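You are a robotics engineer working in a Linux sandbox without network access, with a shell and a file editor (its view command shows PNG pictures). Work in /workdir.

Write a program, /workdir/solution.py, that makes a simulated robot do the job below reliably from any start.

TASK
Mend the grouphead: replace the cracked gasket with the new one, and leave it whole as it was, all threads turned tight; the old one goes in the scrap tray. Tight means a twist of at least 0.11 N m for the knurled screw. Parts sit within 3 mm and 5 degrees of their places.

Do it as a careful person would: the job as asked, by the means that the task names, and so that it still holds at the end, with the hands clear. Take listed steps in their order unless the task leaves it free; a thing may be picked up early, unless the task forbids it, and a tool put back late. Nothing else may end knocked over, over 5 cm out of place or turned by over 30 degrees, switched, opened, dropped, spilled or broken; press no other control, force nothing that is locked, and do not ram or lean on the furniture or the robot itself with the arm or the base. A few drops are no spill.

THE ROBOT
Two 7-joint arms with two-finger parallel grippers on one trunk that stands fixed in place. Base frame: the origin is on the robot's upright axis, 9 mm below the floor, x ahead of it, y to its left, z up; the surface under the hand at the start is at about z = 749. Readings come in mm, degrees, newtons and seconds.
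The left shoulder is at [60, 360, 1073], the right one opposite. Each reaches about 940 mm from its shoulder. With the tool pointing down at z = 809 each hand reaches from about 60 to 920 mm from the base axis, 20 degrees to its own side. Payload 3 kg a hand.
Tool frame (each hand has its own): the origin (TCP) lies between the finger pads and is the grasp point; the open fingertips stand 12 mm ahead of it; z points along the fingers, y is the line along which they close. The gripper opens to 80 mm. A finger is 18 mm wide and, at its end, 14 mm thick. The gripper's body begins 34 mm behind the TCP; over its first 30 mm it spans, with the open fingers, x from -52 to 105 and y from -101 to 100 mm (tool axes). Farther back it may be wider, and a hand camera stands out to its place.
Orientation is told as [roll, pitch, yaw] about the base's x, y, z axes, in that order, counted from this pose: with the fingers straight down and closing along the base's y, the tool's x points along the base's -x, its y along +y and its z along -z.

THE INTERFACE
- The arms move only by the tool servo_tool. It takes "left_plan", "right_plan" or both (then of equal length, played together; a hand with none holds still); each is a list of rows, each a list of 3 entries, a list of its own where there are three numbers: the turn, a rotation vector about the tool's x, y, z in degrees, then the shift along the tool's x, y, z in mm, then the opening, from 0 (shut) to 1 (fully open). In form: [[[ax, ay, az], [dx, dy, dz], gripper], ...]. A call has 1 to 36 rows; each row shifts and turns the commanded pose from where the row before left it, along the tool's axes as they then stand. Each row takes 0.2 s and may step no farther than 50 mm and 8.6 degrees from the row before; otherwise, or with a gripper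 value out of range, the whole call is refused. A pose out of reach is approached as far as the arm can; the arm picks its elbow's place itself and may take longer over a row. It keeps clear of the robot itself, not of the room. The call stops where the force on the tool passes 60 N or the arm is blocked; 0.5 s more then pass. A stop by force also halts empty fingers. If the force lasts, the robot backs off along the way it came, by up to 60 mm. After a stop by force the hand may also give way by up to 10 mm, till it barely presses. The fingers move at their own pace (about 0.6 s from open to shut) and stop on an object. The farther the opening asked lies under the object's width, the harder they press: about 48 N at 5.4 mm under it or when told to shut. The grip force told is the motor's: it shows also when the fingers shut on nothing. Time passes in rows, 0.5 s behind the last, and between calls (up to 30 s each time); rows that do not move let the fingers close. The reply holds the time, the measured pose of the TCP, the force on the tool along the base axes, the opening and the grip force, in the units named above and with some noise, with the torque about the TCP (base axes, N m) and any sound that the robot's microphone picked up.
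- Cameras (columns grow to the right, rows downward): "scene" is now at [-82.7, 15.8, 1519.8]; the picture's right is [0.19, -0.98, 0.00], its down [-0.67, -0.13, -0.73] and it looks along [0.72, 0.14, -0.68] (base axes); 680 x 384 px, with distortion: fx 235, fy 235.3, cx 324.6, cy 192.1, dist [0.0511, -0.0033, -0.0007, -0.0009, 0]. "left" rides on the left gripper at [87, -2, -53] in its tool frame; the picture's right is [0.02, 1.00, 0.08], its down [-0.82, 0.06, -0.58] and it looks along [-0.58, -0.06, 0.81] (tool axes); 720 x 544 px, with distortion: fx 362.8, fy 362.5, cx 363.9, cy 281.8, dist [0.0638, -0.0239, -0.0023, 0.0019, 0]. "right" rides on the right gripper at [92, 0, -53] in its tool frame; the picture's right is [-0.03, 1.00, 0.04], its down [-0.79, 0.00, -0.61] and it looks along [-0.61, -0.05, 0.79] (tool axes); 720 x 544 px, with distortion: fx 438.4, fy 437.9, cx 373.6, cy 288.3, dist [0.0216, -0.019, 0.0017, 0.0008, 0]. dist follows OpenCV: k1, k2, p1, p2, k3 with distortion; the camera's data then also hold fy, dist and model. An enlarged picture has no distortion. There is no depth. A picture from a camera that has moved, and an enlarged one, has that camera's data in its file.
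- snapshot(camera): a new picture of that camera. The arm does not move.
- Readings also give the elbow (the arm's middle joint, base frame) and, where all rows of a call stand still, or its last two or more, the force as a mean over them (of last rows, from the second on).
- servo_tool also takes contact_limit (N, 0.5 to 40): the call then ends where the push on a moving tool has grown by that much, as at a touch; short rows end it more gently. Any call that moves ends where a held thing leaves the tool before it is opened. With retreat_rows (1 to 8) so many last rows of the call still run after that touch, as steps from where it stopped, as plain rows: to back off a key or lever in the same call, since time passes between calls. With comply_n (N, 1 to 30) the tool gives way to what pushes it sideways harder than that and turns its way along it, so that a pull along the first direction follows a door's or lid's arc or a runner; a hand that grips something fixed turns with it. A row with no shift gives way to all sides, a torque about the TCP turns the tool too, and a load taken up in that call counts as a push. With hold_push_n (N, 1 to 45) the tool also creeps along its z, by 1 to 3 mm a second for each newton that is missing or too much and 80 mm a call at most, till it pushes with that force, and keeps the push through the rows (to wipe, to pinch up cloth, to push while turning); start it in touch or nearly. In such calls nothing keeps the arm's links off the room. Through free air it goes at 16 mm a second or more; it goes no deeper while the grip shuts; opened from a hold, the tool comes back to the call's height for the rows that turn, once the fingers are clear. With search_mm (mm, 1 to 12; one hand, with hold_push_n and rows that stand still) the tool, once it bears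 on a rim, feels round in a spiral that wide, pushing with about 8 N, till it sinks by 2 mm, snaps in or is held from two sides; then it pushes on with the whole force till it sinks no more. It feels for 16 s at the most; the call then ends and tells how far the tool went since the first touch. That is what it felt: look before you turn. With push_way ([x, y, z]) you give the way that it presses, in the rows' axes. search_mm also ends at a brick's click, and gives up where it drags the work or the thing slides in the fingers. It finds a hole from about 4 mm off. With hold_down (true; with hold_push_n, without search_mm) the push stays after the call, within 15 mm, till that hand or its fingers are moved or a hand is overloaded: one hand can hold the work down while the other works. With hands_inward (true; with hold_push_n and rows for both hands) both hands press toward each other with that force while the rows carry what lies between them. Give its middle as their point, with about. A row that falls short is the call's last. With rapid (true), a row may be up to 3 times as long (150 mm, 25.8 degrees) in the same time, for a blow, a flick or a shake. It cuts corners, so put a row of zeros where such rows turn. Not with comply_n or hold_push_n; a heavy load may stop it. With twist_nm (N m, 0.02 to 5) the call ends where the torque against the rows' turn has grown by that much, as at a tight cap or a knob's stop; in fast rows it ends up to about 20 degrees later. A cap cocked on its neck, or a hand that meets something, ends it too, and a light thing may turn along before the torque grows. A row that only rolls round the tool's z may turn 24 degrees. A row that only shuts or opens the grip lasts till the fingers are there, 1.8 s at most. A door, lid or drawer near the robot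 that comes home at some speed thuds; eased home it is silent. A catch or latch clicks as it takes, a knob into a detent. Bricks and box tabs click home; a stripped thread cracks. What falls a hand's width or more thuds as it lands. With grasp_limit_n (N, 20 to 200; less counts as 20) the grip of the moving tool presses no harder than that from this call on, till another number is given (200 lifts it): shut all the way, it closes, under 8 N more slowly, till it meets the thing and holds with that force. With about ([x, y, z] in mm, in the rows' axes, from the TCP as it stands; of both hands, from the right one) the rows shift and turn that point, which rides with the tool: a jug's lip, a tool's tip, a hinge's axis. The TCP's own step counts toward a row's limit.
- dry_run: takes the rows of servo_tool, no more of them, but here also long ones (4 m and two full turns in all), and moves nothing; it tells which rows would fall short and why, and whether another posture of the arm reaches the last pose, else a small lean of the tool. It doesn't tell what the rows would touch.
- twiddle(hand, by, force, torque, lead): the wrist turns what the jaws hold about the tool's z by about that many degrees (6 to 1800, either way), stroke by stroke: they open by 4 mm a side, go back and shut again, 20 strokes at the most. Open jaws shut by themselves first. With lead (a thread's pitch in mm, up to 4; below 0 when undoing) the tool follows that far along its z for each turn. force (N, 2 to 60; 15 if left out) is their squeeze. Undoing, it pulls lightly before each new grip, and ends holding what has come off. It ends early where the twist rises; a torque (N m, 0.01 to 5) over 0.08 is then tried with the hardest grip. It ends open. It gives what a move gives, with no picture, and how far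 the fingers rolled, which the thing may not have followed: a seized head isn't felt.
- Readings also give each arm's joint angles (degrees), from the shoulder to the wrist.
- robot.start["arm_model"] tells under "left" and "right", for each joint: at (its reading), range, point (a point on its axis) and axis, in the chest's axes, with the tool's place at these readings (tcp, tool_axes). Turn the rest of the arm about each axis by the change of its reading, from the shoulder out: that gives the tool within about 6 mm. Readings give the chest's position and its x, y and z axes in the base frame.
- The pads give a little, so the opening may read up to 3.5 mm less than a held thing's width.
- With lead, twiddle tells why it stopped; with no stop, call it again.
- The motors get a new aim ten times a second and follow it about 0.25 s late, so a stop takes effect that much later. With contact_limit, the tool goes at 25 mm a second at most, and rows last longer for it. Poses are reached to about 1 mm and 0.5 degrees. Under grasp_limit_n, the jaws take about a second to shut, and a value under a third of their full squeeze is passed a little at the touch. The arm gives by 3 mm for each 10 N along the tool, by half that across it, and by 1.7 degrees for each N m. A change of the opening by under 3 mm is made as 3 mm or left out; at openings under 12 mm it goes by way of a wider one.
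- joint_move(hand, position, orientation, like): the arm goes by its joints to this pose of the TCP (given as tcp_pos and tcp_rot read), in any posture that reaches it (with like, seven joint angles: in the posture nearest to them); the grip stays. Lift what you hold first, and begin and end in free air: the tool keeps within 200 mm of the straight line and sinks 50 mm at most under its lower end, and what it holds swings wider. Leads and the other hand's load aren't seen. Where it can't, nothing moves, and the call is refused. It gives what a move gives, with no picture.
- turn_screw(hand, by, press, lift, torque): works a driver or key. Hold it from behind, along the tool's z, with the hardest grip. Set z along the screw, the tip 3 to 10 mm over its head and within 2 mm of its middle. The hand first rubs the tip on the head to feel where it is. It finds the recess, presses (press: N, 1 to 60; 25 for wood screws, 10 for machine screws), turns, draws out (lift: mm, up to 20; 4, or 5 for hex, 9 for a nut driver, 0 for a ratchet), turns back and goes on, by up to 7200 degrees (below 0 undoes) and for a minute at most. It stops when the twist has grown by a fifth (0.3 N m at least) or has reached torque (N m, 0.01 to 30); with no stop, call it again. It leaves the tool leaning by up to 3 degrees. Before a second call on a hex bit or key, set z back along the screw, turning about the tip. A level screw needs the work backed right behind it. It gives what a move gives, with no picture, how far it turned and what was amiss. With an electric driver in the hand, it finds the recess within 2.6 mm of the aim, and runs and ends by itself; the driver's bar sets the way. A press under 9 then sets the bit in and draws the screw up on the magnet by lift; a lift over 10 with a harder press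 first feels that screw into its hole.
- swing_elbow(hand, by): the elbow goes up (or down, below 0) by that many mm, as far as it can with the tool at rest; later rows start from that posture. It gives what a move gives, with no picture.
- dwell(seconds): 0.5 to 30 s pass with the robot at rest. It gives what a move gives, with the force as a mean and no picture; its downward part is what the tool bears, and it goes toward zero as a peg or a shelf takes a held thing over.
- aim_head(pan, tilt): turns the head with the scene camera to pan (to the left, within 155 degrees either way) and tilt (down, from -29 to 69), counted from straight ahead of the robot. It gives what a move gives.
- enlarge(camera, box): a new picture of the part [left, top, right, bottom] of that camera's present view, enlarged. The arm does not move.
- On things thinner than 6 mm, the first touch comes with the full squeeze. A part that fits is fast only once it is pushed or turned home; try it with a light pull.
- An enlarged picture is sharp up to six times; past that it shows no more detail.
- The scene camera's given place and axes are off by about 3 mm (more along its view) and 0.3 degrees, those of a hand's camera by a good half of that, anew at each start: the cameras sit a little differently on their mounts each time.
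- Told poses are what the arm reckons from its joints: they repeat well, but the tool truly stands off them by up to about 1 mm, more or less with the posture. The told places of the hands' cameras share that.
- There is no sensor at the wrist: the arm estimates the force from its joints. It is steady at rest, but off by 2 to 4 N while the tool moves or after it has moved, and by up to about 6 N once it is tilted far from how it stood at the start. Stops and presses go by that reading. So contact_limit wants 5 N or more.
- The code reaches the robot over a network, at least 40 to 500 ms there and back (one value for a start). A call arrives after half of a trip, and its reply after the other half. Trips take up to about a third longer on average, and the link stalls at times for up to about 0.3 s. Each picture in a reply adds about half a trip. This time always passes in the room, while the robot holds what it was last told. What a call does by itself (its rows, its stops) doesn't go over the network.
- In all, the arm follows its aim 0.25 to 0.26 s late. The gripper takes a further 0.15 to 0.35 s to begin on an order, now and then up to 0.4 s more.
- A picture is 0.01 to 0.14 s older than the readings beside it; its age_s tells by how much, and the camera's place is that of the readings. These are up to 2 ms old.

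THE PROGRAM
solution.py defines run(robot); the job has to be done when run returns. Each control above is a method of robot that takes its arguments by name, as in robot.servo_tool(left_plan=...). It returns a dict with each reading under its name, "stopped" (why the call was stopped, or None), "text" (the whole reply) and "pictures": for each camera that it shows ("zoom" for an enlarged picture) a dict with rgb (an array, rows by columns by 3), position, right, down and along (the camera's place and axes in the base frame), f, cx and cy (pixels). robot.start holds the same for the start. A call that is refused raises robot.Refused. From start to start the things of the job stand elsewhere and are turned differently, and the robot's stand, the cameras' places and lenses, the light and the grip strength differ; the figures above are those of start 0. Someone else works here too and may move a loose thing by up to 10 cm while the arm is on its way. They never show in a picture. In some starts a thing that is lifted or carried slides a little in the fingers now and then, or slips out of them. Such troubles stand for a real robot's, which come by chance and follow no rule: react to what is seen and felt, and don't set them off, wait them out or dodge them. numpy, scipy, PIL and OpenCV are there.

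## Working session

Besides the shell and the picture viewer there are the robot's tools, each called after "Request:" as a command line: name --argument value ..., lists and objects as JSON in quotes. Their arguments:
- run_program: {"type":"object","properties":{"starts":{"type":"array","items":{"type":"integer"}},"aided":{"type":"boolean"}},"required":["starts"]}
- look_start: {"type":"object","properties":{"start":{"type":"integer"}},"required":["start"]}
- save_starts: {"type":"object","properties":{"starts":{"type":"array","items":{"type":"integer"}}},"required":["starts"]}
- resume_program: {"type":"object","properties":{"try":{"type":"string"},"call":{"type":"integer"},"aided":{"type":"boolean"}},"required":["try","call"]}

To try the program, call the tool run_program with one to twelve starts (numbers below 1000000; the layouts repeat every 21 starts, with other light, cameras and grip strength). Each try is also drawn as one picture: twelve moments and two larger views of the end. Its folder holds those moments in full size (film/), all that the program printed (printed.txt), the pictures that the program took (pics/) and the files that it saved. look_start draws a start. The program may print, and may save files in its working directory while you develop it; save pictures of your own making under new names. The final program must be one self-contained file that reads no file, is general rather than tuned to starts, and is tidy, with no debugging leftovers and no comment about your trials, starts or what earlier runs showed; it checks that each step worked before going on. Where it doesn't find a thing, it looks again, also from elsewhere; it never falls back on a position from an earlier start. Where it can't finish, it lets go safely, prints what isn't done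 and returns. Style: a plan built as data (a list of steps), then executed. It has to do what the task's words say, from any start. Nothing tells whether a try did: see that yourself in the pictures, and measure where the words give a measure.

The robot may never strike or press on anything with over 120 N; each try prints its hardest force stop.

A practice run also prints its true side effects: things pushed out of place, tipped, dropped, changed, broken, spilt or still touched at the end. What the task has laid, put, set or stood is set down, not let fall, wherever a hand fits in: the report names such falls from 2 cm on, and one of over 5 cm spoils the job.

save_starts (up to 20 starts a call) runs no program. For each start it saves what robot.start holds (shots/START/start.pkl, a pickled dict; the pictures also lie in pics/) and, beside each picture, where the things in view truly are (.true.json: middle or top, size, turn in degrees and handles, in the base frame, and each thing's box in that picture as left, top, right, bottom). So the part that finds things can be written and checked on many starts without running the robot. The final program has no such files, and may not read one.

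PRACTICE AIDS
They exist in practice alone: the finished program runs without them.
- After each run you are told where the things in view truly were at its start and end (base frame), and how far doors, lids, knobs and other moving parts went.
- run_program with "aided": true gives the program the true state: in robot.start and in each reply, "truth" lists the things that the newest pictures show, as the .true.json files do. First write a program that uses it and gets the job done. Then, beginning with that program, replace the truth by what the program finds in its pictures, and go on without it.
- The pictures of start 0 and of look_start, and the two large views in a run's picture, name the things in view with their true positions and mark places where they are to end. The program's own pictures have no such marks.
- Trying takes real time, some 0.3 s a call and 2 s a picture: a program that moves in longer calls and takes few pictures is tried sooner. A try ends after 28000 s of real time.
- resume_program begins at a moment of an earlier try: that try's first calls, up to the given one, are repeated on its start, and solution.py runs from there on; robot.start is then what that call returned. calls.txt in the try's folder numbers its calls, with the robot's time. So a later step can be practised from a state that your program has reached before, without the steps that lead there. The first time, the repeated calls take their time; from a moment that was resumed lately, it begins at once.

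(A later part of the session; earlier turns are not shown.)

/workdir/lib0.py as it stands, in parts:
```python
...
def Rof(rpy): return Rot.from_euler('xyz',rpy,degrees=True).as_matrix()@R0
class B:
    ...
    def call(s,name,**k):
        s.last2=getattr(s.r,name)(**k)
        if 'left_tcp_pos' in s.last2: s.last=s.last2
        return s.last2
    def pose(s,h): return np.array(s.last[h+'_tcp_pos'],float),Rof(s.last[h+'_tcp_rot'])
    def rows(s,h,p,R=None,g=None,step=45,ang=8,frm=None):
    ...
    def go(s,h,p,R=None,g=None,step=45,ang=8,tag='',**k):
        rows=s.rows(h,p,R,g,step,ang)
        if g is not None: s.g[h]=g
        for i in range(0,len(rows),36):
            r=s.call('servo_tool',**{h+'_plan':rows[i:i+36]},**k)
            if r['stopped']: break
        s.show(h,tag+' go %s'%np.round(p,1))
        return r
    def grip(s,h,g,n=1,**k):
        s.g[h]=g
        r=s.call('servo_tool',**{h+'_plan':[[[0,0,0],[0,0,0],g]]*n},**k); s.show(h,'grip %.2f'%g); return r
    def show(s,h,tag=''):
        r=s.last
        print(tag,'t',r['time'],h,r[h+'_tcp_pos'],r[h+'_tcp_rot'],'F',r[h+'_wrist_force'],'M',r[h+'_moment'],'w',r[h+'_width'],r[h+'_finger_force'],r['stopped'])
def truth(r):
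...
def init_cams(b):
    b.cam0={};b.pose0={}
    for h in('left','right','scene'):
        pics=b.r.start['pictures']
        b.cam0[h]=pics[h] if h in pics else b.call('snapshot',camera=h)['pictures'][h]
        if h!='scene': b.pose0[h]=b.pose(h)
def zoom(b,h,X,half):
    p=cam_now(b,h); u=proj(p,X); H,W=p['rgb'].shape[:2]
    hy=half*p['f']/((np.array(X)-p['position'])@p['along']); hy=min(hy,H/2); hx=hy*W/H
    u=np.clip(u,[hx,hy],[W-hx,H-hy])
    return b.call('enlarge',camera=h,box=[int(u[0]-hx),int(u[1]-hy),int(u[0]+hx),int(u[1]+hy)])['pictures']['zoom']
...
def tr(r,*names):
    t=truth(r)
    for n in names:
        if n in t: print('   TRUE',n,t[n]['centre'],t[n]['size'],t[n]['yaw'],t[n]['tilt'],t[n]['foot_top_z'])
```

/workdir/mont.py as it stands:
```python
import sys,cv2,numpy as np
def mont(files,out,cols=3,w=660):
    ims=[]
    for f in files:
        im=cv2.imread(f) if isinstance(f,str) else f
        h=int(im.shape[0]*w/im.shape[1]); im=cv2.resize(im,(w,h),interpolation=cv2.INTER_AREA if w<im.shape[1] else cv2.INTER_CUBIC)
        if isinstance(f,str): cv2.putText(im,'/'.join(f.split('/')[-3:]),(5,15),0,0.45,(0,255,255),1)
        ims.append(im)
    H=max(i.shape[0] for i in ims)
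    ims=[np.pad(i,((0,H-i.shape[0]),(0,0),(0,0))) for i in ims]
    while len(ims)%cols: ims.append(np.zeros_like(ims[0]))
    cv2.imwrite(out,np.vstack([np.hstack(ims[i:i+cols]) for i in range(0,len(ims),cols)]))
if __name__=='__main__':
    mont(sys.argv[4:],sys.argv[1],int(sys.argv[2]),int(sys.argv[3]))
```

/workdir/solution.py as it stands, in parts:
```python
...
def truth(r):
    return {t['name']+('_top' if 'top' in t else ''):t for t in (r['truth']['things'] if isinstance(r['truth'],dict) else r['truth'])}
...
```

```bash
cd /workdir; head -c 1800 runs/007_start0/printed.txt;  python3 mont.py /tmp/m.png 3 660 $(ls runs/007_start0/pics/*.png | tail -n 6)
```

```text
 go [780.6  74.7 867.3] t 247.4 left [780.6, 74.7, 867.6] [-0.4, -1.0, 89.8] F [0.0, -0.3, -2.8] M [0.04, 0.06, -0.04] w 16.9 19.0 None
   TRUE knurled screw [780.0, 75.0, 851.0] [19.0, 19.0, 20.0] 171.0 0 [841.0, 861.0]
   TRUE group screen [781.0, 75.0, 815.0] [62.0, 62.0, 16.0] -81.0 0 [807.0, 823.0]
   TRUE cracked gasket [781.0, 75.0, 802.0] [75.0, 73.0, 9.0] -82.0 0 [798.0, 807.0]
 go [780.6  74.7 852.3] t 249.1 left [780.3, 74.9, 852.7] [-0.4, -1.0, 89.8] F [0.2, -1.3, 0.0] M [0.16, 0.04, 0.02] w 16.9 19.2 None
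   TRUE knurled screw [780.0, 75.0, 836.0] [19.0, 19.0, 20.0] 171.0 0 [826.0, 846.0]
   TRUE group screen [781.0, 75.0, 815.0] [62.0, 62.0, 16.0] -81.0 0 [807.0, 823.0]
   TRUE cracked gasket [781.0, 75.0, 802.0] [75.0, 73.0, 9.0] -82.0 0 [798.0, 807.0]
 go [780.6  74.7 844.3] t 251.1 left [780.6, 75.1, 847.8] [-0.3, -1.0, 89.8] F [0.3, -0.7, 0.8] M [0.13, 0.08, 0.05] w 17.1 19.1 stopped in row 7 (left hand): the force on the tool changed by as much as was asked; the commanded pose now lies on the row's line, as far along as the tool got
   TRUE knurled screw [780.0, 75.0, 831.0] [19.0, 19.0, 20.0] 167.0 0 [821.0, 840.0]
   TRUE group screen [780.0, 75.0, 815.0] [62.0, 62.0, 16.0] -82.0 0 [807.0, 823.0]
   TRUE cracked gasket [780.0, 75.0, 802.0] [75.0, 73.0, 9.0] -82.0 0 [798.0, 807.0]
left joints allow a turn about the tool's z of: [340.0, -20.0] | stopped in row 7 (left hand): the force on the tool changed by as much as was asked; the commanded pose now lies on the row's line, as far along as the tool got
grip 0.40 t 252.4 left [780.6, 75.1, 847.8] [-0.3, -1.0, 89.8] F [0.0, -0.7, 0.7] M [0.13, 0.08, 0.04] w 32.0 0.2 None
   TRUE knurled screw [780.0, 75.0, 831.0] [19.0, 19.0, 20.0] 167.0 0 [821.0, 840.0]
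   TRUE group screen [780.0, 75.0, 815.0] [62.0,
```

View /tmp/m.png

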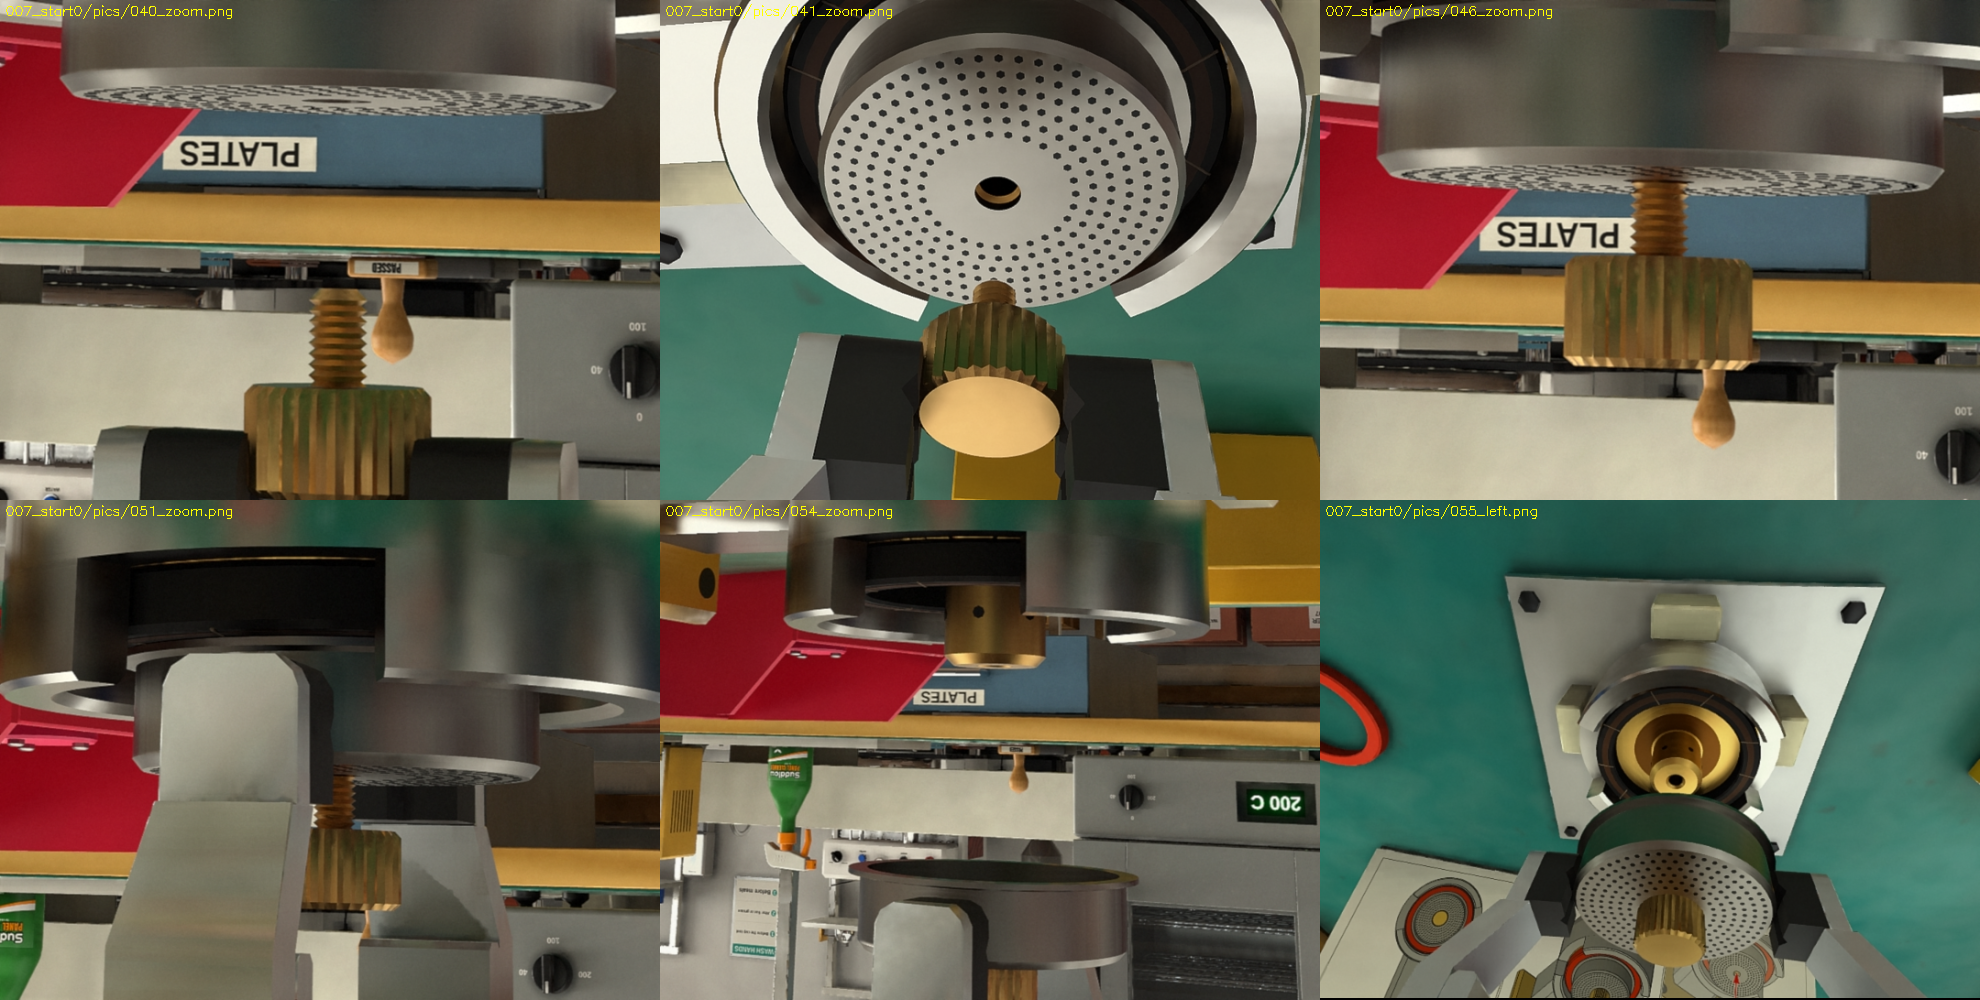

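```bash
cd /workdir; tail -3 runs/007_start0/calls.txt; cat lib0.py > solution.py; cat >> solution.py <<'E'
def run(robot):
    b=B(robot); init_cams(b)
    h='left'; b.g[h]=0; N=('knurled screw','group screen')
    R=Rof([0,0,9])
    b.go(h,[620,170,880],R)
    b.go(h,[620,170,775],R,step=25)
    r=b.go(h,[620,170,760],R,step=1.5,contact_limit=6); tr(r,*N)
    r=b.grip(h,1); 
    b.go(h,[620,170,880],R)
    r=b.go(h,[780,75,870],R); tr(r,*N)
    N=('cracked gasket',)
    zoom(b,h,[780,75,810],55)
    b.go(h,[780.3,74.7,830],R,step=20)
    r=b.go(h,[780.3,74.7,800],R,step=2,contact_limit=6); tr(r,*N)
    p,_=b.pose(h)
    r=b.go(h,p+[0,0,1],R)
    zoom(b,'right',[780,75,810],35)
    for w in (76,73,70,67,64,70):
        r=b.grip(h,w/80,3); tr(r,*N)
        if w in(64,70): b.call('snapshot',camera=h)
    for dz in (3,6,10,20):
        r=b.go(h,p+[0,0,dz],R,step=1.5); tr(r,*N)
    r=b.go(h,p+[0,0,50],R,step=10); tr(r,*N)
    zoom(b,'right',[780,75,830],50)
    b.call('snapshot',camera=h)
E
```

```text
43 264.9 s servo_tool
44 265.1 s enlarge
45 265.4 s snapshot
```

Request:
resume_program --try "007_start0" --call 43 --aided true

```text
start 0: the program ran to its end; ended at 300 s after 30 calls; force stops 0; side effects: none; picture: runs/008_start0/film.png
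truly, at the start (base frame, mm): new gasket middle [834.0, -147.0, 753.0], turned 120.0 degrees; group screen middle [780.0, 75.0, 815.0], turned -81.0 degrees; knurled screw middle [780.0, 75.0, 823.0], turned -81.0 degrees; cracked gasket middle [780.0, 75.0, 802.0], turned -81.0 degrees; scrap tray top [725.0, 311.0, 753.0], turned -86.0 degrees; scrap tray middle [725.0, 311.0, 763.0], turned -86.0 degrees; screw holder middle [655.0, -56.0, 774.0], turned -105.0 degrees; returned grouphead middle [807.0, 79.0, 789.0], turned -81.0 degrees
truly, at the end (base frame, mm): new gasket middle [834.0, -147.0, 753.0], turned 120.0 degrees; group screen middle [619.0, 171.0, 756.0], turned -82.0 degrees; knurled screw middle [619.0, 170.0, 765.0], turned 168.0 degrees; cracked gasket middle [781.0, 73.0, 802.0], turned -83.0 degrees; returned grouphead middle [807.0, 79.0, 789.0], turned -82.0 degrees; screw holder middle [655.0, -56.0, 774.0], turned -105.0 degrees; scrap tray middle [725.0, 311.0, 763.0], turned -86.0 degrees; leaflet middle [1069.0, 44.0, 876.0], turned -93.0 degrees
.8] [0.0, -0.1, 9.0] F [-0.5, -1.1, -0.9] M [0.11, -0.18, 0.0] w 79.8 0.0 None
grip 0.95 t 285.1 left [780.6, 74.2, 811.9] [0.0, -0.1, 9.0] F [-0.5, -1.1, -0.9] M [0.11, -0.18, 0.0] w 75.8 0.0 None
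   TRUE cracked gasket [781.0, 75.0, 802.0] [75.0, 73.0, 9.0] -82.0 0 [798.0, 807.0]
grip 0.91 t 286.4 left [780.5, 74.2, 811.8] [0.0, -0.1, 9.0] F [-0.5, -1.2, -1.0] M [0.12, -0.17, 0.01] w 74.5 13.6 None
   TRUE cracked gasket [781.0, 75.0, 802.0] [75.0, 73.0, 9.0] -82.0 0 [798.0, 807.0]
grip 0.88 t 287.7 left [780.5, 74.3, 811.8] [0.0, -0.1, 9.0] F [-0.5, -1.1, -0.9] M [0.11, -0.19, 0.0] w 74.4 18.7 None
   TRUE cracked gasket [781.0, 75.0, 802.0] [75.0, 73.0, 9.0] -82.0 0 [798.0, 807.0]
grip 0.84 t 289.2 left [780.5, 74.3, 811.8] [0.0, -0.1, 9.0] F [-0.5, -1.2, -0.9] M [0.11, -0.18, 0.0] w 74.4 18.3 None
   TRUE cracked gasket [781.0, 75.0, 802.0] [75.0, 73.0, 9.0] -82.0 0 [798.0, 807.0]
grip 0.80 t 290.6 left [780.5, 74.3, 811.8] [0.0, -0.1, 9.0] F [-0.6, -1.2, -0.8] M [0.11, -0.19, 0.0] w 74.4 18.3 None
   TRUE cracked gasket [781.0, 75.0, 802.0] [75.0, 73.0, 9.0] -82.0 0 [798.0, 807.0]
grip 0.88 t 292.1 left [780.5, 74.3, 811.8] [0.0, -0.1, 9.0] F [-0.4, -1.2, -0.7] M [0.12, -0.18, 0.01] w 74.4 18.5 None
   TRUE cracked gasket [781.0, 75.0, 802.0] [75.0, 73.0, 9.0] -82.0 0 [798.0, 807.0]
 go [780.6  74.3 813.9] t 293.5 left [780.5, 74.5, 814.1] [0.0, -0.1, 9.0] F [-0.1, -1.1, -2.6] M [0.21, 0.06, -0.02] w 74.4 18.8 None
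   TRUE cracked gasket [780.0, 75.0, 805.0] [75.0, 73.0, 9.0] -82.0 0 [800.0, 809.0]
 go [780.6  74.3 816.9] t 294.8 left [780.1, 74.4, 816.5] [0.0, 0.0, 9.0] F [-1.0, 0.2, -2.2] M [0.06, -0.02, -0.01] w 74.4 18.7 None
   TRUE cracked gasket [780.0, 75.0, 807.0] [75.0, 73.0, 9.0] -82.0 0 [802.0, 811.0]
 go [780.6  74.3 820.9] t 296.1 left [781.1, 74.5, 821.3] [0.0, -0.1, 9.0] F [0.5, -1.3, -2.4] M [0.19, 0.14, 0.04] w 74.4 18.5 None
   TRUE cracked gasket [781.0, 75.0, 812.0] [75.0, 73.0, 9.0] -82.0 0 [807.0, 816.0]
 go [780.6  74.3 830.9] t 298.1 left [780.4, 74.6, 830.5] [0.0, 0.5, 9.0] F [-0.7, -0.7, -2.7] M [0.21, 0.03, 0.02] w 74.4 18.3 None
   TRUE cracked gasket [780.0, 75.0, 821.0] [75.0, 73.0, 9.0] -82.0 1 [816.0, 826.0]
 go [780.6  74.3 860.9] t 299.5 left [780.8, 73.6, 860.3] [0.0, -0.2, 9.0] F [0.0, -0.7, -2.8] M [0.12, 0.0, -0.07] w 66.5 0.1 stopped in row 4 (left hand): the held thing left the tool; the commanded pose is now the measured one
   TRUE cracked gasket [781.0, 73.0, 802.0] [75.0, 73.0, 9.0] -83.0 0 [798.0, 807.0]
```

```bash
cd /workdir; head -c 2300 runs/008_start0/printed.txt;  python3 mont.py /tmp/m.png 3 660 $(ls runs/008_start0/pics/*.png | tail -n 6); tail -32 runs/008_start0/calls.txt | tr '\n' ';'
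```

```text
 go [620 170 880] t 268.3 left [620.9, 169.7, 879.3] [-0.2, -0.4, 9.1] F [-0.6, -0.7, -1.5] M [0.12, -0.06, 0.17] w 56.8 17.8 None
 go [620 170 775] t 270.7 left [619.4, 170.7, 774.8] [0.0, 0.1, 8.5] F [-0.9, -1.0, -0.9] M [0.23, 0.0, -0.09] w 56.8 18.5 None
 go [620 170 760] t 273.6 left [620.7, 169.6, 764.8] [-0.3, 0.0, 9.0] F [-0.5, -1.0, -1.5] M [0.11, -0.15, 0.08] w 56.8 18.1 stopped in row 10 (left hand): the force on the tool changed by as much as was asked; the commanded pose now lies on the row's line, as far along as the tool got
   TRUE knurled screw [621.0, 169.0, 765.0] [19.0, 19.0, 20.0] 168.0 0 [755.0, 775.0]
   TRUE group screen [620.0, 170.0, 756.0] [62.0, 62.0, 16.0] -82.0 0 [749.0, 764.0]
grip 1.00 t 274.8 left [619.7, 170.3, 764.5] [-0.3, 0.0, 9.0] F [0.1, -1.5, -1.3] M [0.1, 0.01, 0.2] w 79.8 0.1 None
 go [620 170 880] t 276.1 left [620.4, 169.6, 880.5] [0.3, 0.1, 9.0] F [-0.6, -0.8, -3.4] M [0.16, 0.05, -0.03] w 79.8 0.1 None
 go [780  75 870] t 277.8 left [780.6, 75.2, 869.8] [0.1, 0.1, 9.0] F [-1.1, -0.3, -1.1] M [0.1, -0.07, -0.18] w 79.8 0.0 None
   TRUE knurled screw [619.0, 170.0, 765.0] [19.0, 19.0, 20.0] 168.0 0 [755.0, 775.0]
   TRUE group screen [619.0, 171.0, 756.0] [62.0, 62.0, 16.0] -82.0 0 [749.0, 764.0]
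 go [780.3  74.7 830. ] t 279.2 left [780.6, 75.1, 830.7] [0.0, -0.1, 9.0] F [-0.8, -0.3, -0.5] M [0.12, 0.13, -0.21] w 79.8 0.1 None
 go [780.3  74.7 800. ] t 282.6 left [780.6, 74.3, 810.9] [0.0, 0.0, 9.0] F [-0.3, -0.7, -0.2] M [0.04, -0.09, -0.03] w 79.8 0.0 stopped in row 14 (left hand): the force on the tool changed by as much as was asked; the commanded pose now lies on the row's line, as far along as the tool got
   TRUE cracked gasket [781.0, 75.0, 802.0] [75.0, 73.0, 9.0] -82.0 0 [798.0, 807.0]
 go [780.6  74.3 811.9] t 283.5 left [780.5, 74.2, 811.8] [0.0, -0.1, 9.0] F [-0.5, -1.1, -0.9] M [0.11, -0.18, 0.0] w 79.8 0.0 None
grip 0.95 t 285.1 left [780.6, 74.2, 811.9] [0.0, -0.1, 9.0] F [-0.5, -1.1, -0.9] M [0.11, -0.18, 0.0] w 75.8 0.0 None
   TRUE cracked gasket [781.0, 75.0, 802.0] [75.0, 73.0, 9.0] -82.0 0 [798.0, 807.0]
grip 0.91 t 286.4 left [780.5, 74.2, 811.8] [0.0, -0.1, 9.0] F [-0.5, -1.2, -1.0] M [0.12, -0.17, 0.01] w 74.5 13.6 None
   TRUE cracked gasket [781.0, 75.0, 802.0] [75.0, 73.0, 9.0] -82.0 0 [742 263.3 s servo_tool;43 265.0 s servo_tool;44 265.2 s snapshot;45 265.4 s snapshot;46 265.7 s snapshot;47 268.3 s servo_tool;48 270.7 s servo_tool;49 273.6 s servo_tool;50 274.8 s servo_tool;51 276.1 s servo_tool;52 277.8 s servo_tool;53 278.0 s enlarge;54 279.2 s servo_tool;55 282.6 s servo_tool;56 283.5 s servo_tool;57 283.7 s enlarge;58 285.1 s servo_tool;59 286.4 s servo_tool;60 287.7 s servo_tool;61 287.9 s snapshot;62 289.2 s servo_tool;63 290.6 s servo_tool;64 290.7 s snapshot;65 292.1 s servo_tool;66 292.4 s snapshot;67 293.5 s servo_tool;68 294.8 s servo_tool;69 296.1 s servo_tool;70 298.1 s servo_tool;71 299.5 s servo_tool;72 299.6 s enlarge;73 299.9 s snapshot;
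```

View /tmp/m.png

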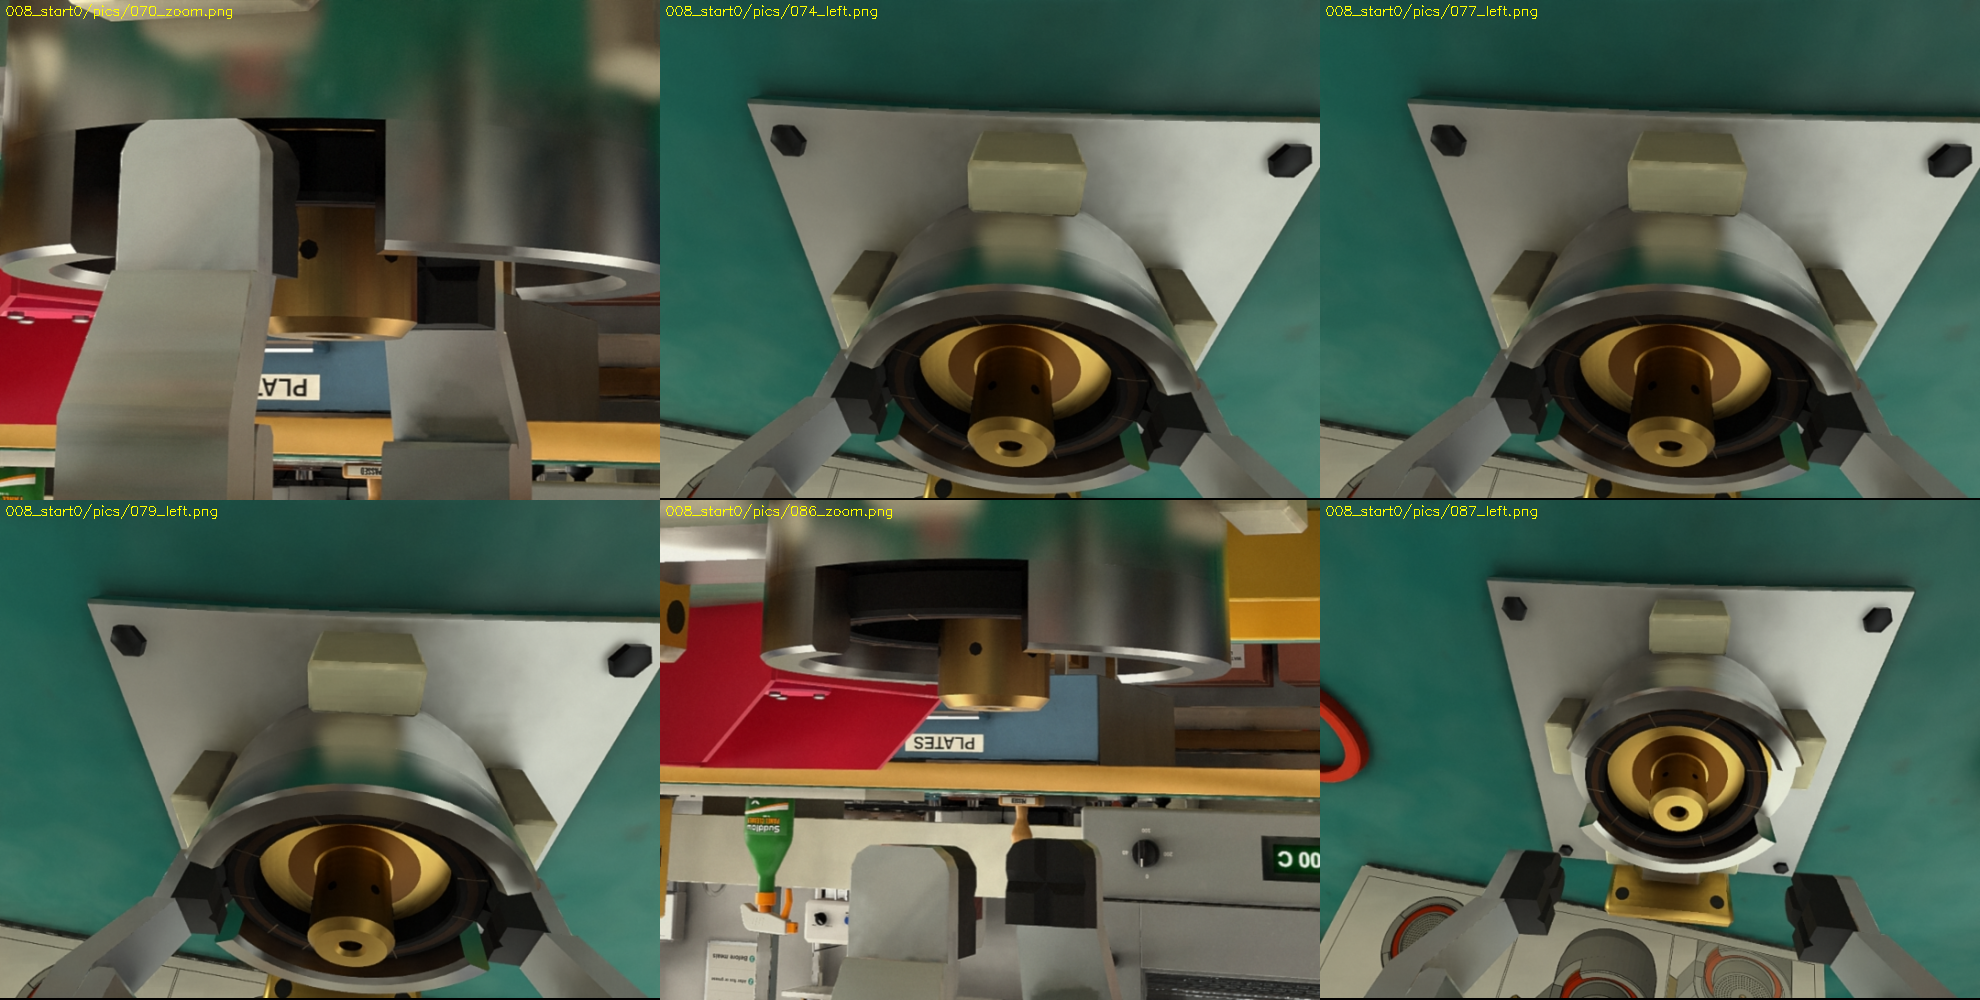

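```bash
cd /workdir; sed -i "s/,r\['stopped'\])$/,(r['stopped'] or '')[:70])/; s/,'M',r\[h+'_moment'\]//" lib0.py; cat lib0.py > solution.py; cat >> solution.py <<'E'
def run(robot):
    b=B(robot); init_cams(b)
    h='left'; R=Rof([0,0,9]); N=('cracked gasket',)
    b.grip(h,1)
    b.go(h,[780.8,73.3,830],R,step=20)
    b.go(h,[780.8,73.3,830],R,step=20)
    b.go(h,[780.8,73.3,830],R,step=20)
    r=b.go(h,[780.8,73.3,812],R,step=3,contact_limit=6); tr(r,*N)
    r=b.grip(h,0,grasp_limit_n=30)
    r=b.go(h,[780.3,74.7,830],R,step=4); tr(r,*N)
    r=b.go(h,[780.3,74.7,860],R,step=10); tr(r,*N)
    if r['stopped']: return
    r=b.go(h,[725,311,860],R,step=30); tr(r,*N)
    b.call('snapshot',camera=h)
    R=Rof([0,0,49])
    r=b.go(h,[725,311,800],R,step=30); tr(r,*N)
    r=b.go(h,[725,311,760],R,step=3,contact_limit=6); tr(r,*N)
    r=b.grip(h,1)
    b.call('snapshot',camera=h)
    r=b.go(h,[725,311,900],R,step=30); tr(r,*N)
    h='right'; N=('new gasket',)
    b.go(h,[760,-160,860],Rof([0,0,15]))
    R=Rof([0,0,15])
    r=b.call('dry_run',right_plan=b.rows(h,[834,-147,763],R,1)); print(r['text'],r.keys())
    r=b.call('dry_run',right_plan=b.rows(h,[880,-147,763],R,1)); print(r['text'])
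    r=b.call('dry_run',right_plan=b.rows(h,[860,-147,763],R,1,step=1000)); print(r['text'])
    r=b.go(h,[834,-147,800],R); tr(r,*N)
    zoom(b,h,[834,-147,753],45)
    r=b.go(h,[834,-147,755],R,step=3,contact_limit=6); tr(r,*N); print(r['right_joint angles'])
    p,_=b.pose(h)
    r=b.go(h,p+[0,0,1],R)
    for w in (73,70,0):
        r=b.grip(h,w/80,3,grasp_limit_n=20); tr(r,*N)
    b.call('snapshot',camera=h)
    r=b.go(h,[830,-147,790],R,step=10); tr(r,*N)
    b.call('snapshot',camera=h)
E
```

```text
(no output)
```

Request:
resume_program --try "008_start0" --call 71 --aided true

```text
start 0: the program ran to its end; ended at 311 s after 11 calls; force stops 0; side effects: none; picture: runs/009_start0/film.png
truly, at the start (base frame, mm): new gasket middle [834.0, -147.0, 753.0], turned 120.0 degrees; group screen middle [780.0, 75.0, 815.0], turned -81.0 degrees; knurled screw middle [780.0, 75.0, 823.0], turned -81.0 degrees; cracked gasket middle [780.0, 75.0, 802.0], turned -81.0 degrees; scrap tray top [725.0, 311.0, 753.0], turned -86.0 degrees; scrap tray middle [725.0, 311.0, 763.0], turned -86.0 degrees; screw holder middle [655.0, -56.0, 774.0], turned -105.0 degrees; returned grouphead middle [807.0, 79.0, 789.0], turned -81.0 degrees
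truly, at the end (base frame, mm): new gasket middle [834.0, -147.0, 753.0], turned 120.0 degrees; group screen middle [620.0, 170.0, 756.0], turned -84.0 degrees; knurled screw middle [620.0, 170.0, 765.0], turned 166.0 degrees; cracked gasket middle [781.0, 74.0, 802.0], turned -86.0 degrees; returned grouphead middle [807.0, 79.0, 789.0], turned -82.0 degrees; screw holder middle [655.0, -56.0, 774.0], turned -105.0 degrees; scrap tray middle [725.0, 311.0, 763.0], turned -86.0 degrees; leaflet middle [1069.0, 44.0, 876.0], turned -93.0 degrees
grip 1.00 t 301.5 left [780.5, 74.1, 845.6] [0.1, 0.2, 9.1] F [-0.4, -0.5, -2.0] w 79.8 0.1 
 go [780.8  73.3 830. ] t 302.5 left [780.5, 72.7, 830.3] [0.1, 0.2, 9.1] F [0.1, -0.5, -0.2] w 79.8 0.0 
 go [780.8  73.3 830. ] t 303.4 left [781.2, 73.1, 830.5] [0.1, -0.3, 9.1] F [-0.7, -1.0, -0.6] w 79.8 0.0 
 go [780.8  73.3 830. ] t 304.3 left [780.7, 73.8, 829.2] [-0.2, -0.1, 8.6] F [-1.1, -0.4, -1.8] w 79.8 0.2 
 go [780.8  73.3 812. ] t 306.2 left [780.6, 73.1, 812.4] [-0.2, -0.1, 9.2] F [-0.5, -1.1, -0.3] w 79.8 0.1 
   TRUE cracked gasket [781.0, 73.0, 802.0] [75.0, 73.0, 9.0] -83.0 0 [798.0, 807.0]
grip 0.00 t 307.7 left [780.5, 73.1, 812.3] [-0.2, -0.1, 9.2] F [-0.6, -1.0, -0.2] w 74.2 26.2 
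 go [780.3  74.7 830. ] t 309.4 left [780.4, 74.9, 829.4] [0.2, 0.4, 9.2] F [0.2, -0.9, -3.4] w 74.2 26.1 
   TRUE cracked gasket [781.0, 76.0, 820.0] [75.0, 73.0, 9.0] -83.0 1 [815.0, 825.0]
 go [780.3  74.7 860. ] t 311.1 left [780.6, 74.3, 858.4] [-0.2, -0.2, 8.6] F [-0.8, 1.4, -2.3] w 40.3 0.1 stopped in row 4 (left hand): the held thing left the tool; the comman
   TRUE cracked gasket [781.0, 74.0, 802.0] [75.0, 73.0, 9.0] -86.0 0 [798.0, 807.0]
```

```bash
cd /workdir; tail -12 runs/009_start0/calls.txt | tr '\n' ';'; python3 - <<'E'
s=open('solution.py').read()
a=s.index("    b.go(h,[780.8,73.3,830],R,step=20)"); e=s.index("    if r['stopped']: return")
s=s[:a]+'''    for att in range(4):
        r=b.grip(h,1)
        c=np.array(truth(r)['cracked gasket']['centre'])
        if abs(c[2]-802)>1: return
        b.go(h,[c[0],c[1],830],R,step=20)
        r=b.go(h,[c[0],c[1],812],R,step=3,contact_limit=6)
        r=b.grip(h,0,grasp_limit_n=30)
        for z in range(830,875,6):
            r=b.go(h,[780.3,74.7,z],R,step=4); tr(r,*N)
            if r['stopped'] or r['left_width']<70: break
        else: break
'''+s[e:]
open('solution.py','w').write(s)
E
```

```text
71 299.3 s servo_tool;72 299.5 s snapshot;73 299.8 s snapshot;74 300.1 s snapshot;75 301.5 s servo_tool;76 302.5 s servo_tool;77 303.4 s servo_tool;78 304.3 s servo_tool;79 306.2 s servo_tool;80 307.7 s servo_tool;81 309.4 s servo_tool;82 311.1 s servo_tool;
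```

Request:
resume_program --try "008_start0" --call 71 --aided true

```text
start 0: the program ran to its end; ended at 330 s after 24 calls; force stops 0; side effects: the hand isn't clear of bg old; picture: runs/010_start0/film.png
truly, at the start (base frame, mm): new gasket middle [834.0, -147.0, 753.0], turned 120.0 degrees; group screen middle [780.0, 75.0, 815.0], turned -81.0 degrees; knurled screw middle [780.0, 75.0, 823.0], turned -81.0 degrees; cracked gasket middle [780.0, 75.0, 802.0], turned -81.0 degrees; scrap tray top [725.0, 311.0, 753.0], turned -86.0 degrees; scrap tray middle [725.0, 311.0, 763.0], turned -86.0 degrees; screw holder middle [655.0, -56.0, 774.0], turned -105.0 degrees; returned grouphead middle [807.0, 79.0, 789.0], turned -81.0 degrees
truly, at the end (base frame, mm): new gasket middle [834.0, -147.0, 753.0], turned 120.0 degrees; group screen middle [620.0, 170.0, 756.0], turned -84.0 degrees; knurled screw middle [620.0, 170.0, 765.0], turned 166.0 degrees; cracked gasket middle [780.0, 73.0, 811.0], turned -94.0 degrees; returned grouphead middle [807.0, 79.0, 789.0], turned -82.0 degrees; screw holder middle [655.0, -56.0, 774.0], turned -105.0 degrees; scrap tray middle [725.0, 311.0, 763.0], turned -86.0 degrees; leaflet middle [1069.0, 44.0, 876.0], turned -93.0 degrees
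 [-1.0, -0.9, 0.5] w 79.8 0.1 
grip 0.00 t 307.1 left [780.6, 73.2, 812.0] [0.1, -0.3, 9.1] F [-0.9, -0.9, 0.5] w 74.2 26.8 
 go [780.3  74.7 830. ] t 308.8 left [780.5, 75.2, 830.2] [-0.2, -0.1, 8.6] F [-0.2, -0.2, -3.3] w 74.2 26.2 
   TRUE cracked gasket [780.0, 76.0, 820.0] [75.0, 73.0, 9.0] -83.0 0 [816.0, 825.0]
 go [780.3  74.7 836. ] t 310.4 left [780.6, 74.0, 835.9] [-0.2, -0.1, 9.0] F [-0.2, -0.2, -4.2] w 72.7 45.5 
   TRUE cracked gasket [781.0, 74.0, 821.0] [75.0, 73.0, 9.0] -83.0 0 [816.0, 826.0]
 go [780.3  74.7 842. ] t 311.4 left [780.0, 74.8, 842.7] [0.2, 0.3, 9.0] F [-0.5, -0.6, -3.4] w 65.6 0.1 stopped in row 2 (left hand): the held thing left the tool; the comman
   TRUE cracked gasket [781.0, 76.0, 802.0] [75.0, 73.0, 9.0] -83.0 0 [798.0, 807.0]
grip 1.00 t 312.6 left [780.2, 74.9, 842.5] [0.2, 0.3, 9.0] F [-0.9, -0.1, -2.9] w 79.5 0.0 
 go [781.  76. 830.] t 313.6 left [781.2, 75.7, 830.6] [-0.2, -0.1, 9.0] F [-0.7, -0.2, -1.2] w 79.5 0.2 
 go [781.  76. 812.] t 315.6 left [780.6, 76.3, 811.4] [0.3, -0.1, 9.0] F [-0.4, -0.5, 0.1] w 79.5 0.1 
grip 0.00 t 316.9 left [780.2, 76.3, 811.3] [0.3, 0.0, 9.0] F [-1.2, 0.0, 0.5] w 74.2 26.5 
 go [780.3  74.7 830. ] t 318.6 left [780.9, 75.5, 829.5] [-0.2, -0.1, 8.9] F [-1.5, -0.1, -2.4] w 73.2 22.1 
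   TRUE cracked gasket [781.0, 76.0, 821.0] [75.0, 73.0, 9.0] -87.0 0 [816.0, 825.0]
 go [780.3  74.7 836. ] t 320.0 left [780.8, 73.3, 836.1] [0.1, 0.2, 8.9] F [-0.4, 0.7, -2.7] w 48.8 0.0 stopped in row 2 (left hand): the held thing left the tool; the comman
   TRUE cracked gasket [780.0, 74.0, 802.0] [75.0, 73.0, 9.0] -91.0 0 [798.0, 807.0]
grip 1.00 t 321.3 left [780.9, 73.0, 835.8] [0.1, 0.3, 9.0] F [0.6, 1.2, -2.3] w 80.0 0.0 
 go [780.  74. 830.] t 322.2 left [779.6, 73.9, 830.5] [0.1, -0.2, 8.9] F [-1.5, -0.5, -0.8] w 80.0 0.1 
 go [780.  74. 812.] t 324.2 left [781.1, 74.5, 812.0] [0.1, 0.3, 8.9] F [-0.7, 0.2, -0.6] w 80.0 0.0 
grip 0.00 t 325.6 left [781.1, 74.5, 812.1] [0.1, 0.3, 8.9] F [-0.7, 0.2, -0.4] w 73.0 27.8 
 go [780.3  74.7 830. ] t 327.3 left [779.8, 74.7, 830.4] [0.1, -0.2, 8.9] F [-0.8, -0.4, -3.4] w 73.0 27.4 
   TRUE cracked gasket [779.0, 75.0, 821.0] [75.0, 73.0, 9.0] -92.0 4 [814.0, 827.0]
 go [780.3  74.7 836. ] t 328.9 left [779.9, 75.1, 836.2] [-0.2, 0.1, 9.1] F [-0.2, 0.0, -2.1] w 64.5 24.5 
   TRUE cracked gasket [779.0, 75.0, 821.0] [75.0, 73.0, 9.0] -92.0 4 [815.0, 828.0]
grip 1.00 t 329.8 left [779.9, 75.1, 836.3] [-0.2, 0.1, 9.1] F [0.1, -0.1, -2.2] w 79.6 0.1
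```

```bash
cd /workdir; cat lib0.py > solution.py; cat >> solution.py <<'E'
def run(robot):
    b=B(robot); init_cams(b)
    h='left'; R=Rof([0,0,9]); N=('cracked gasket',)
    r=b.grip(h,1)
    c=np.array(truth(r)['cracked gasket']['centre'])
    b.go(h,[c[0],c[1],830],R,step=20)
    r=b.go(h,[c[0],c[1],811],R,step=3,contact_limit=6)
    r=b.grip(h,0,grasp_limit_n=30)
    r=b.go(h,[780.3,74.7,825],R,step=4); tr(r,*N)
    for i in range(8):
        r=b.call('servo_tool',left_plan=[[[0,0,0],[0,0,-1.5],0]]); b.show(h); tr(r,*N)
        zoom(b,'right',[780,75,820],40); b.call('snapshot',camera=h)
        if r['stopped'] or r['left_width']<50: break
E
```

```text
(no output)
```

Request:
resume_program --try "008_start0" --call 71 --aided true

```text
start 0: the program ran to its end; ended at 322 s after 32 calls; force stops 0; side effects: none; picture: runs/011_start0/film.png
truly, at the start (base frame, mm): new gasket middle [834.0, -147.0, 753.0], turned 120.0 degrees; group screen middle [780.0, 75.0, 815.0], turned -81.0 degrees; knurled screw middle [780.0, 75.0, 823.0], turned -81.0 degrees; cracked gasket middle [780.0, 75.0, 802.0], turned -81.0 degrees; scrap tray top [725.0, 311.0, 753.0], turned -86.0 degrees; scrap tray middle [725.0, 311.0, 763.0], turned -86.0 degrees; screw holder middle [655.0, -56.0, 774.0], turned -105.0 degrees; returned grouphead middle [807.0, 79.0, 789.0], turned -81.0 degrees
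truly, at the end (base frame, mm): new gasket middle [834.0, -147.0, 753.0], turned 120.0 degrees; group screen middle [620.0, 170.0, 756.0], turned -84.0 degrees; knurled screw middle [620.0, 170.0, 765.0], turned 166.0 degrees; cracked gasket middle [780.0, 74.0, 802.0], turned -88.0 degrees; returned grouphead middle [807.0, 79.0, 789.0], turned -82.0 degrees; screw holder middle [655.0, -56.0, 774.0], turned -105.0 degrees; scrap tray middle [725.0, 311.0, 763.0], turned -86.0 degrees; leaflet middle [1069.0, 44.0, 876.0], turned -93.0 degrees
grip 1.00 t 301.4 left [780.5, 74.1, 845.6] [0.1, 0.2, 9.1] F [-0.4, -0.5, -1.9] w 79.8 0.1 
 go [781.  73. 830.] t 302.5 left [781.1, 72.4, 830.0] [0.1, 0.2, 9.1] F [0.2, -0.7, 0.1] w 79.8 0.0 
 go [781.  73. 811.] t 304.6 left [781.4, 73.7, 811.6] [0.1, -0.3, 9.1] F [-1.5, -0.4, -0.5] w 79.8 0.0 
grip 0.00 t 306.0 left [781.4, 73.6, 811.8] [0.1, -0.3, 9.1] F [-1.5, -0.4, -0.5] w 74.2 26.8 
 go [780.3  74.7 825. ] t 307.5 left [780.2, 74.1, 824.7] [-0.2, -0.1, 8.6] F [-0.2, -0.5, -2.4] w 74.2 26.0 
   TRUE cracked gasket [780.0, 74.0, 815.0] [75.0, 73.0, 9.0] -83.0 1 [810.0, 821.0]
 t 308.4 left [780.4, 74.2, 825.9] [-0.2, -0.1, 8.7] F [0.0, -0.5, -2.6] w 74.2 26.2 
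   TRUE cracked gasket [780.0, 74.0, 817.0] [75.0, 73.0, 9.0] -83.0 1 [811.0, 822.0]
 t 309.8 left [780.3, 74.3, 827.3] [-0.2, -0.1, 8.7] F [-0.7, -0.6, -3.4] w 74.2 26.1 
   TRUE cracked gasket [780.0, 75.0, 818.0] [75.0, 73.0, 9.0] -83.0 1 [813.0, 823.0]
 t 311.3 left [780.3, 74.3, 829.3] [-0.2, -0.1, 8.7] F [-0.6, 0.4, -3.6] w 74.2 26.2 
   TRUE cracked gasket [780.0, 75.0, 820.0] [75.0, 73.0, 9.0] -83.0 1 [815.0, 825.0]
 t 312.7 left [780.2, 74.2, 830.4] [-0.2, -0.1, 8.7] F [-0.3, -0.2, -2.6] w 74.2 25.8 
   TRUE cracked gasket [780.0, 75.0, 821.0] [75.0, 73.0, 9.0] -83.0 1 [816.0, 826.0]
 t 314.7 left [780.0, 74.2, 831.7] [-0.2, 0.0, 8.7] F [-0.7, 1.1, -1.8] w 73.2 35.3 
   TRUE cracked gasket [780.0, 75.0, 820.0] [75.0, 73.0, 9.0] -83.0 1 [815.0, 825.0]
 t 317.1 left [780.1, 74.2, 833.9] [-0.2, -0.1, 8.7] F [-0.4, -0.2, -3.2] w 73.5 31.8 
   TRUE cracked gasket [780.0, 75.0, 821.0] [75.0, 73.0, 9.0] -83.0 1 [816.0, 825.0]
 t 319.5 left [780.3, 74.3, 834.8] [-0.2, -0.1, 8.7] F [-1.0, 0.2, -2.9] w 73.7 30.8 
   TRUE cracked gasket [780.0, 75.0, 821.0] [75.0, 73.0, 9.0] -83.0 1 [816.0, 826.0]
 t 321.4 left [779.9, 74.1, 836.5] [-0.2, -0.2, 8.7] F [-0.4, -0.4, -0.7] w 53.6 0.1 stopped in row 1 (left hand): the held thing left the tool; the comman
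   TRUE cracked gasket [780.0, 74.0, 802.0] [75.0, 73.0, 9.0] -88.0 0 [798.0, 807.0]
```

```bash
cd /workdir; F=($(ls runs/011_start0/pics/*.png | tail -n 10)); python3 mont.py /tmp/m.png 3 600 ${F[0]} ${F[2]} ${F[6]} ${F[1]} ${F[3]} ${F[7]}
```

```text
(no output)
```

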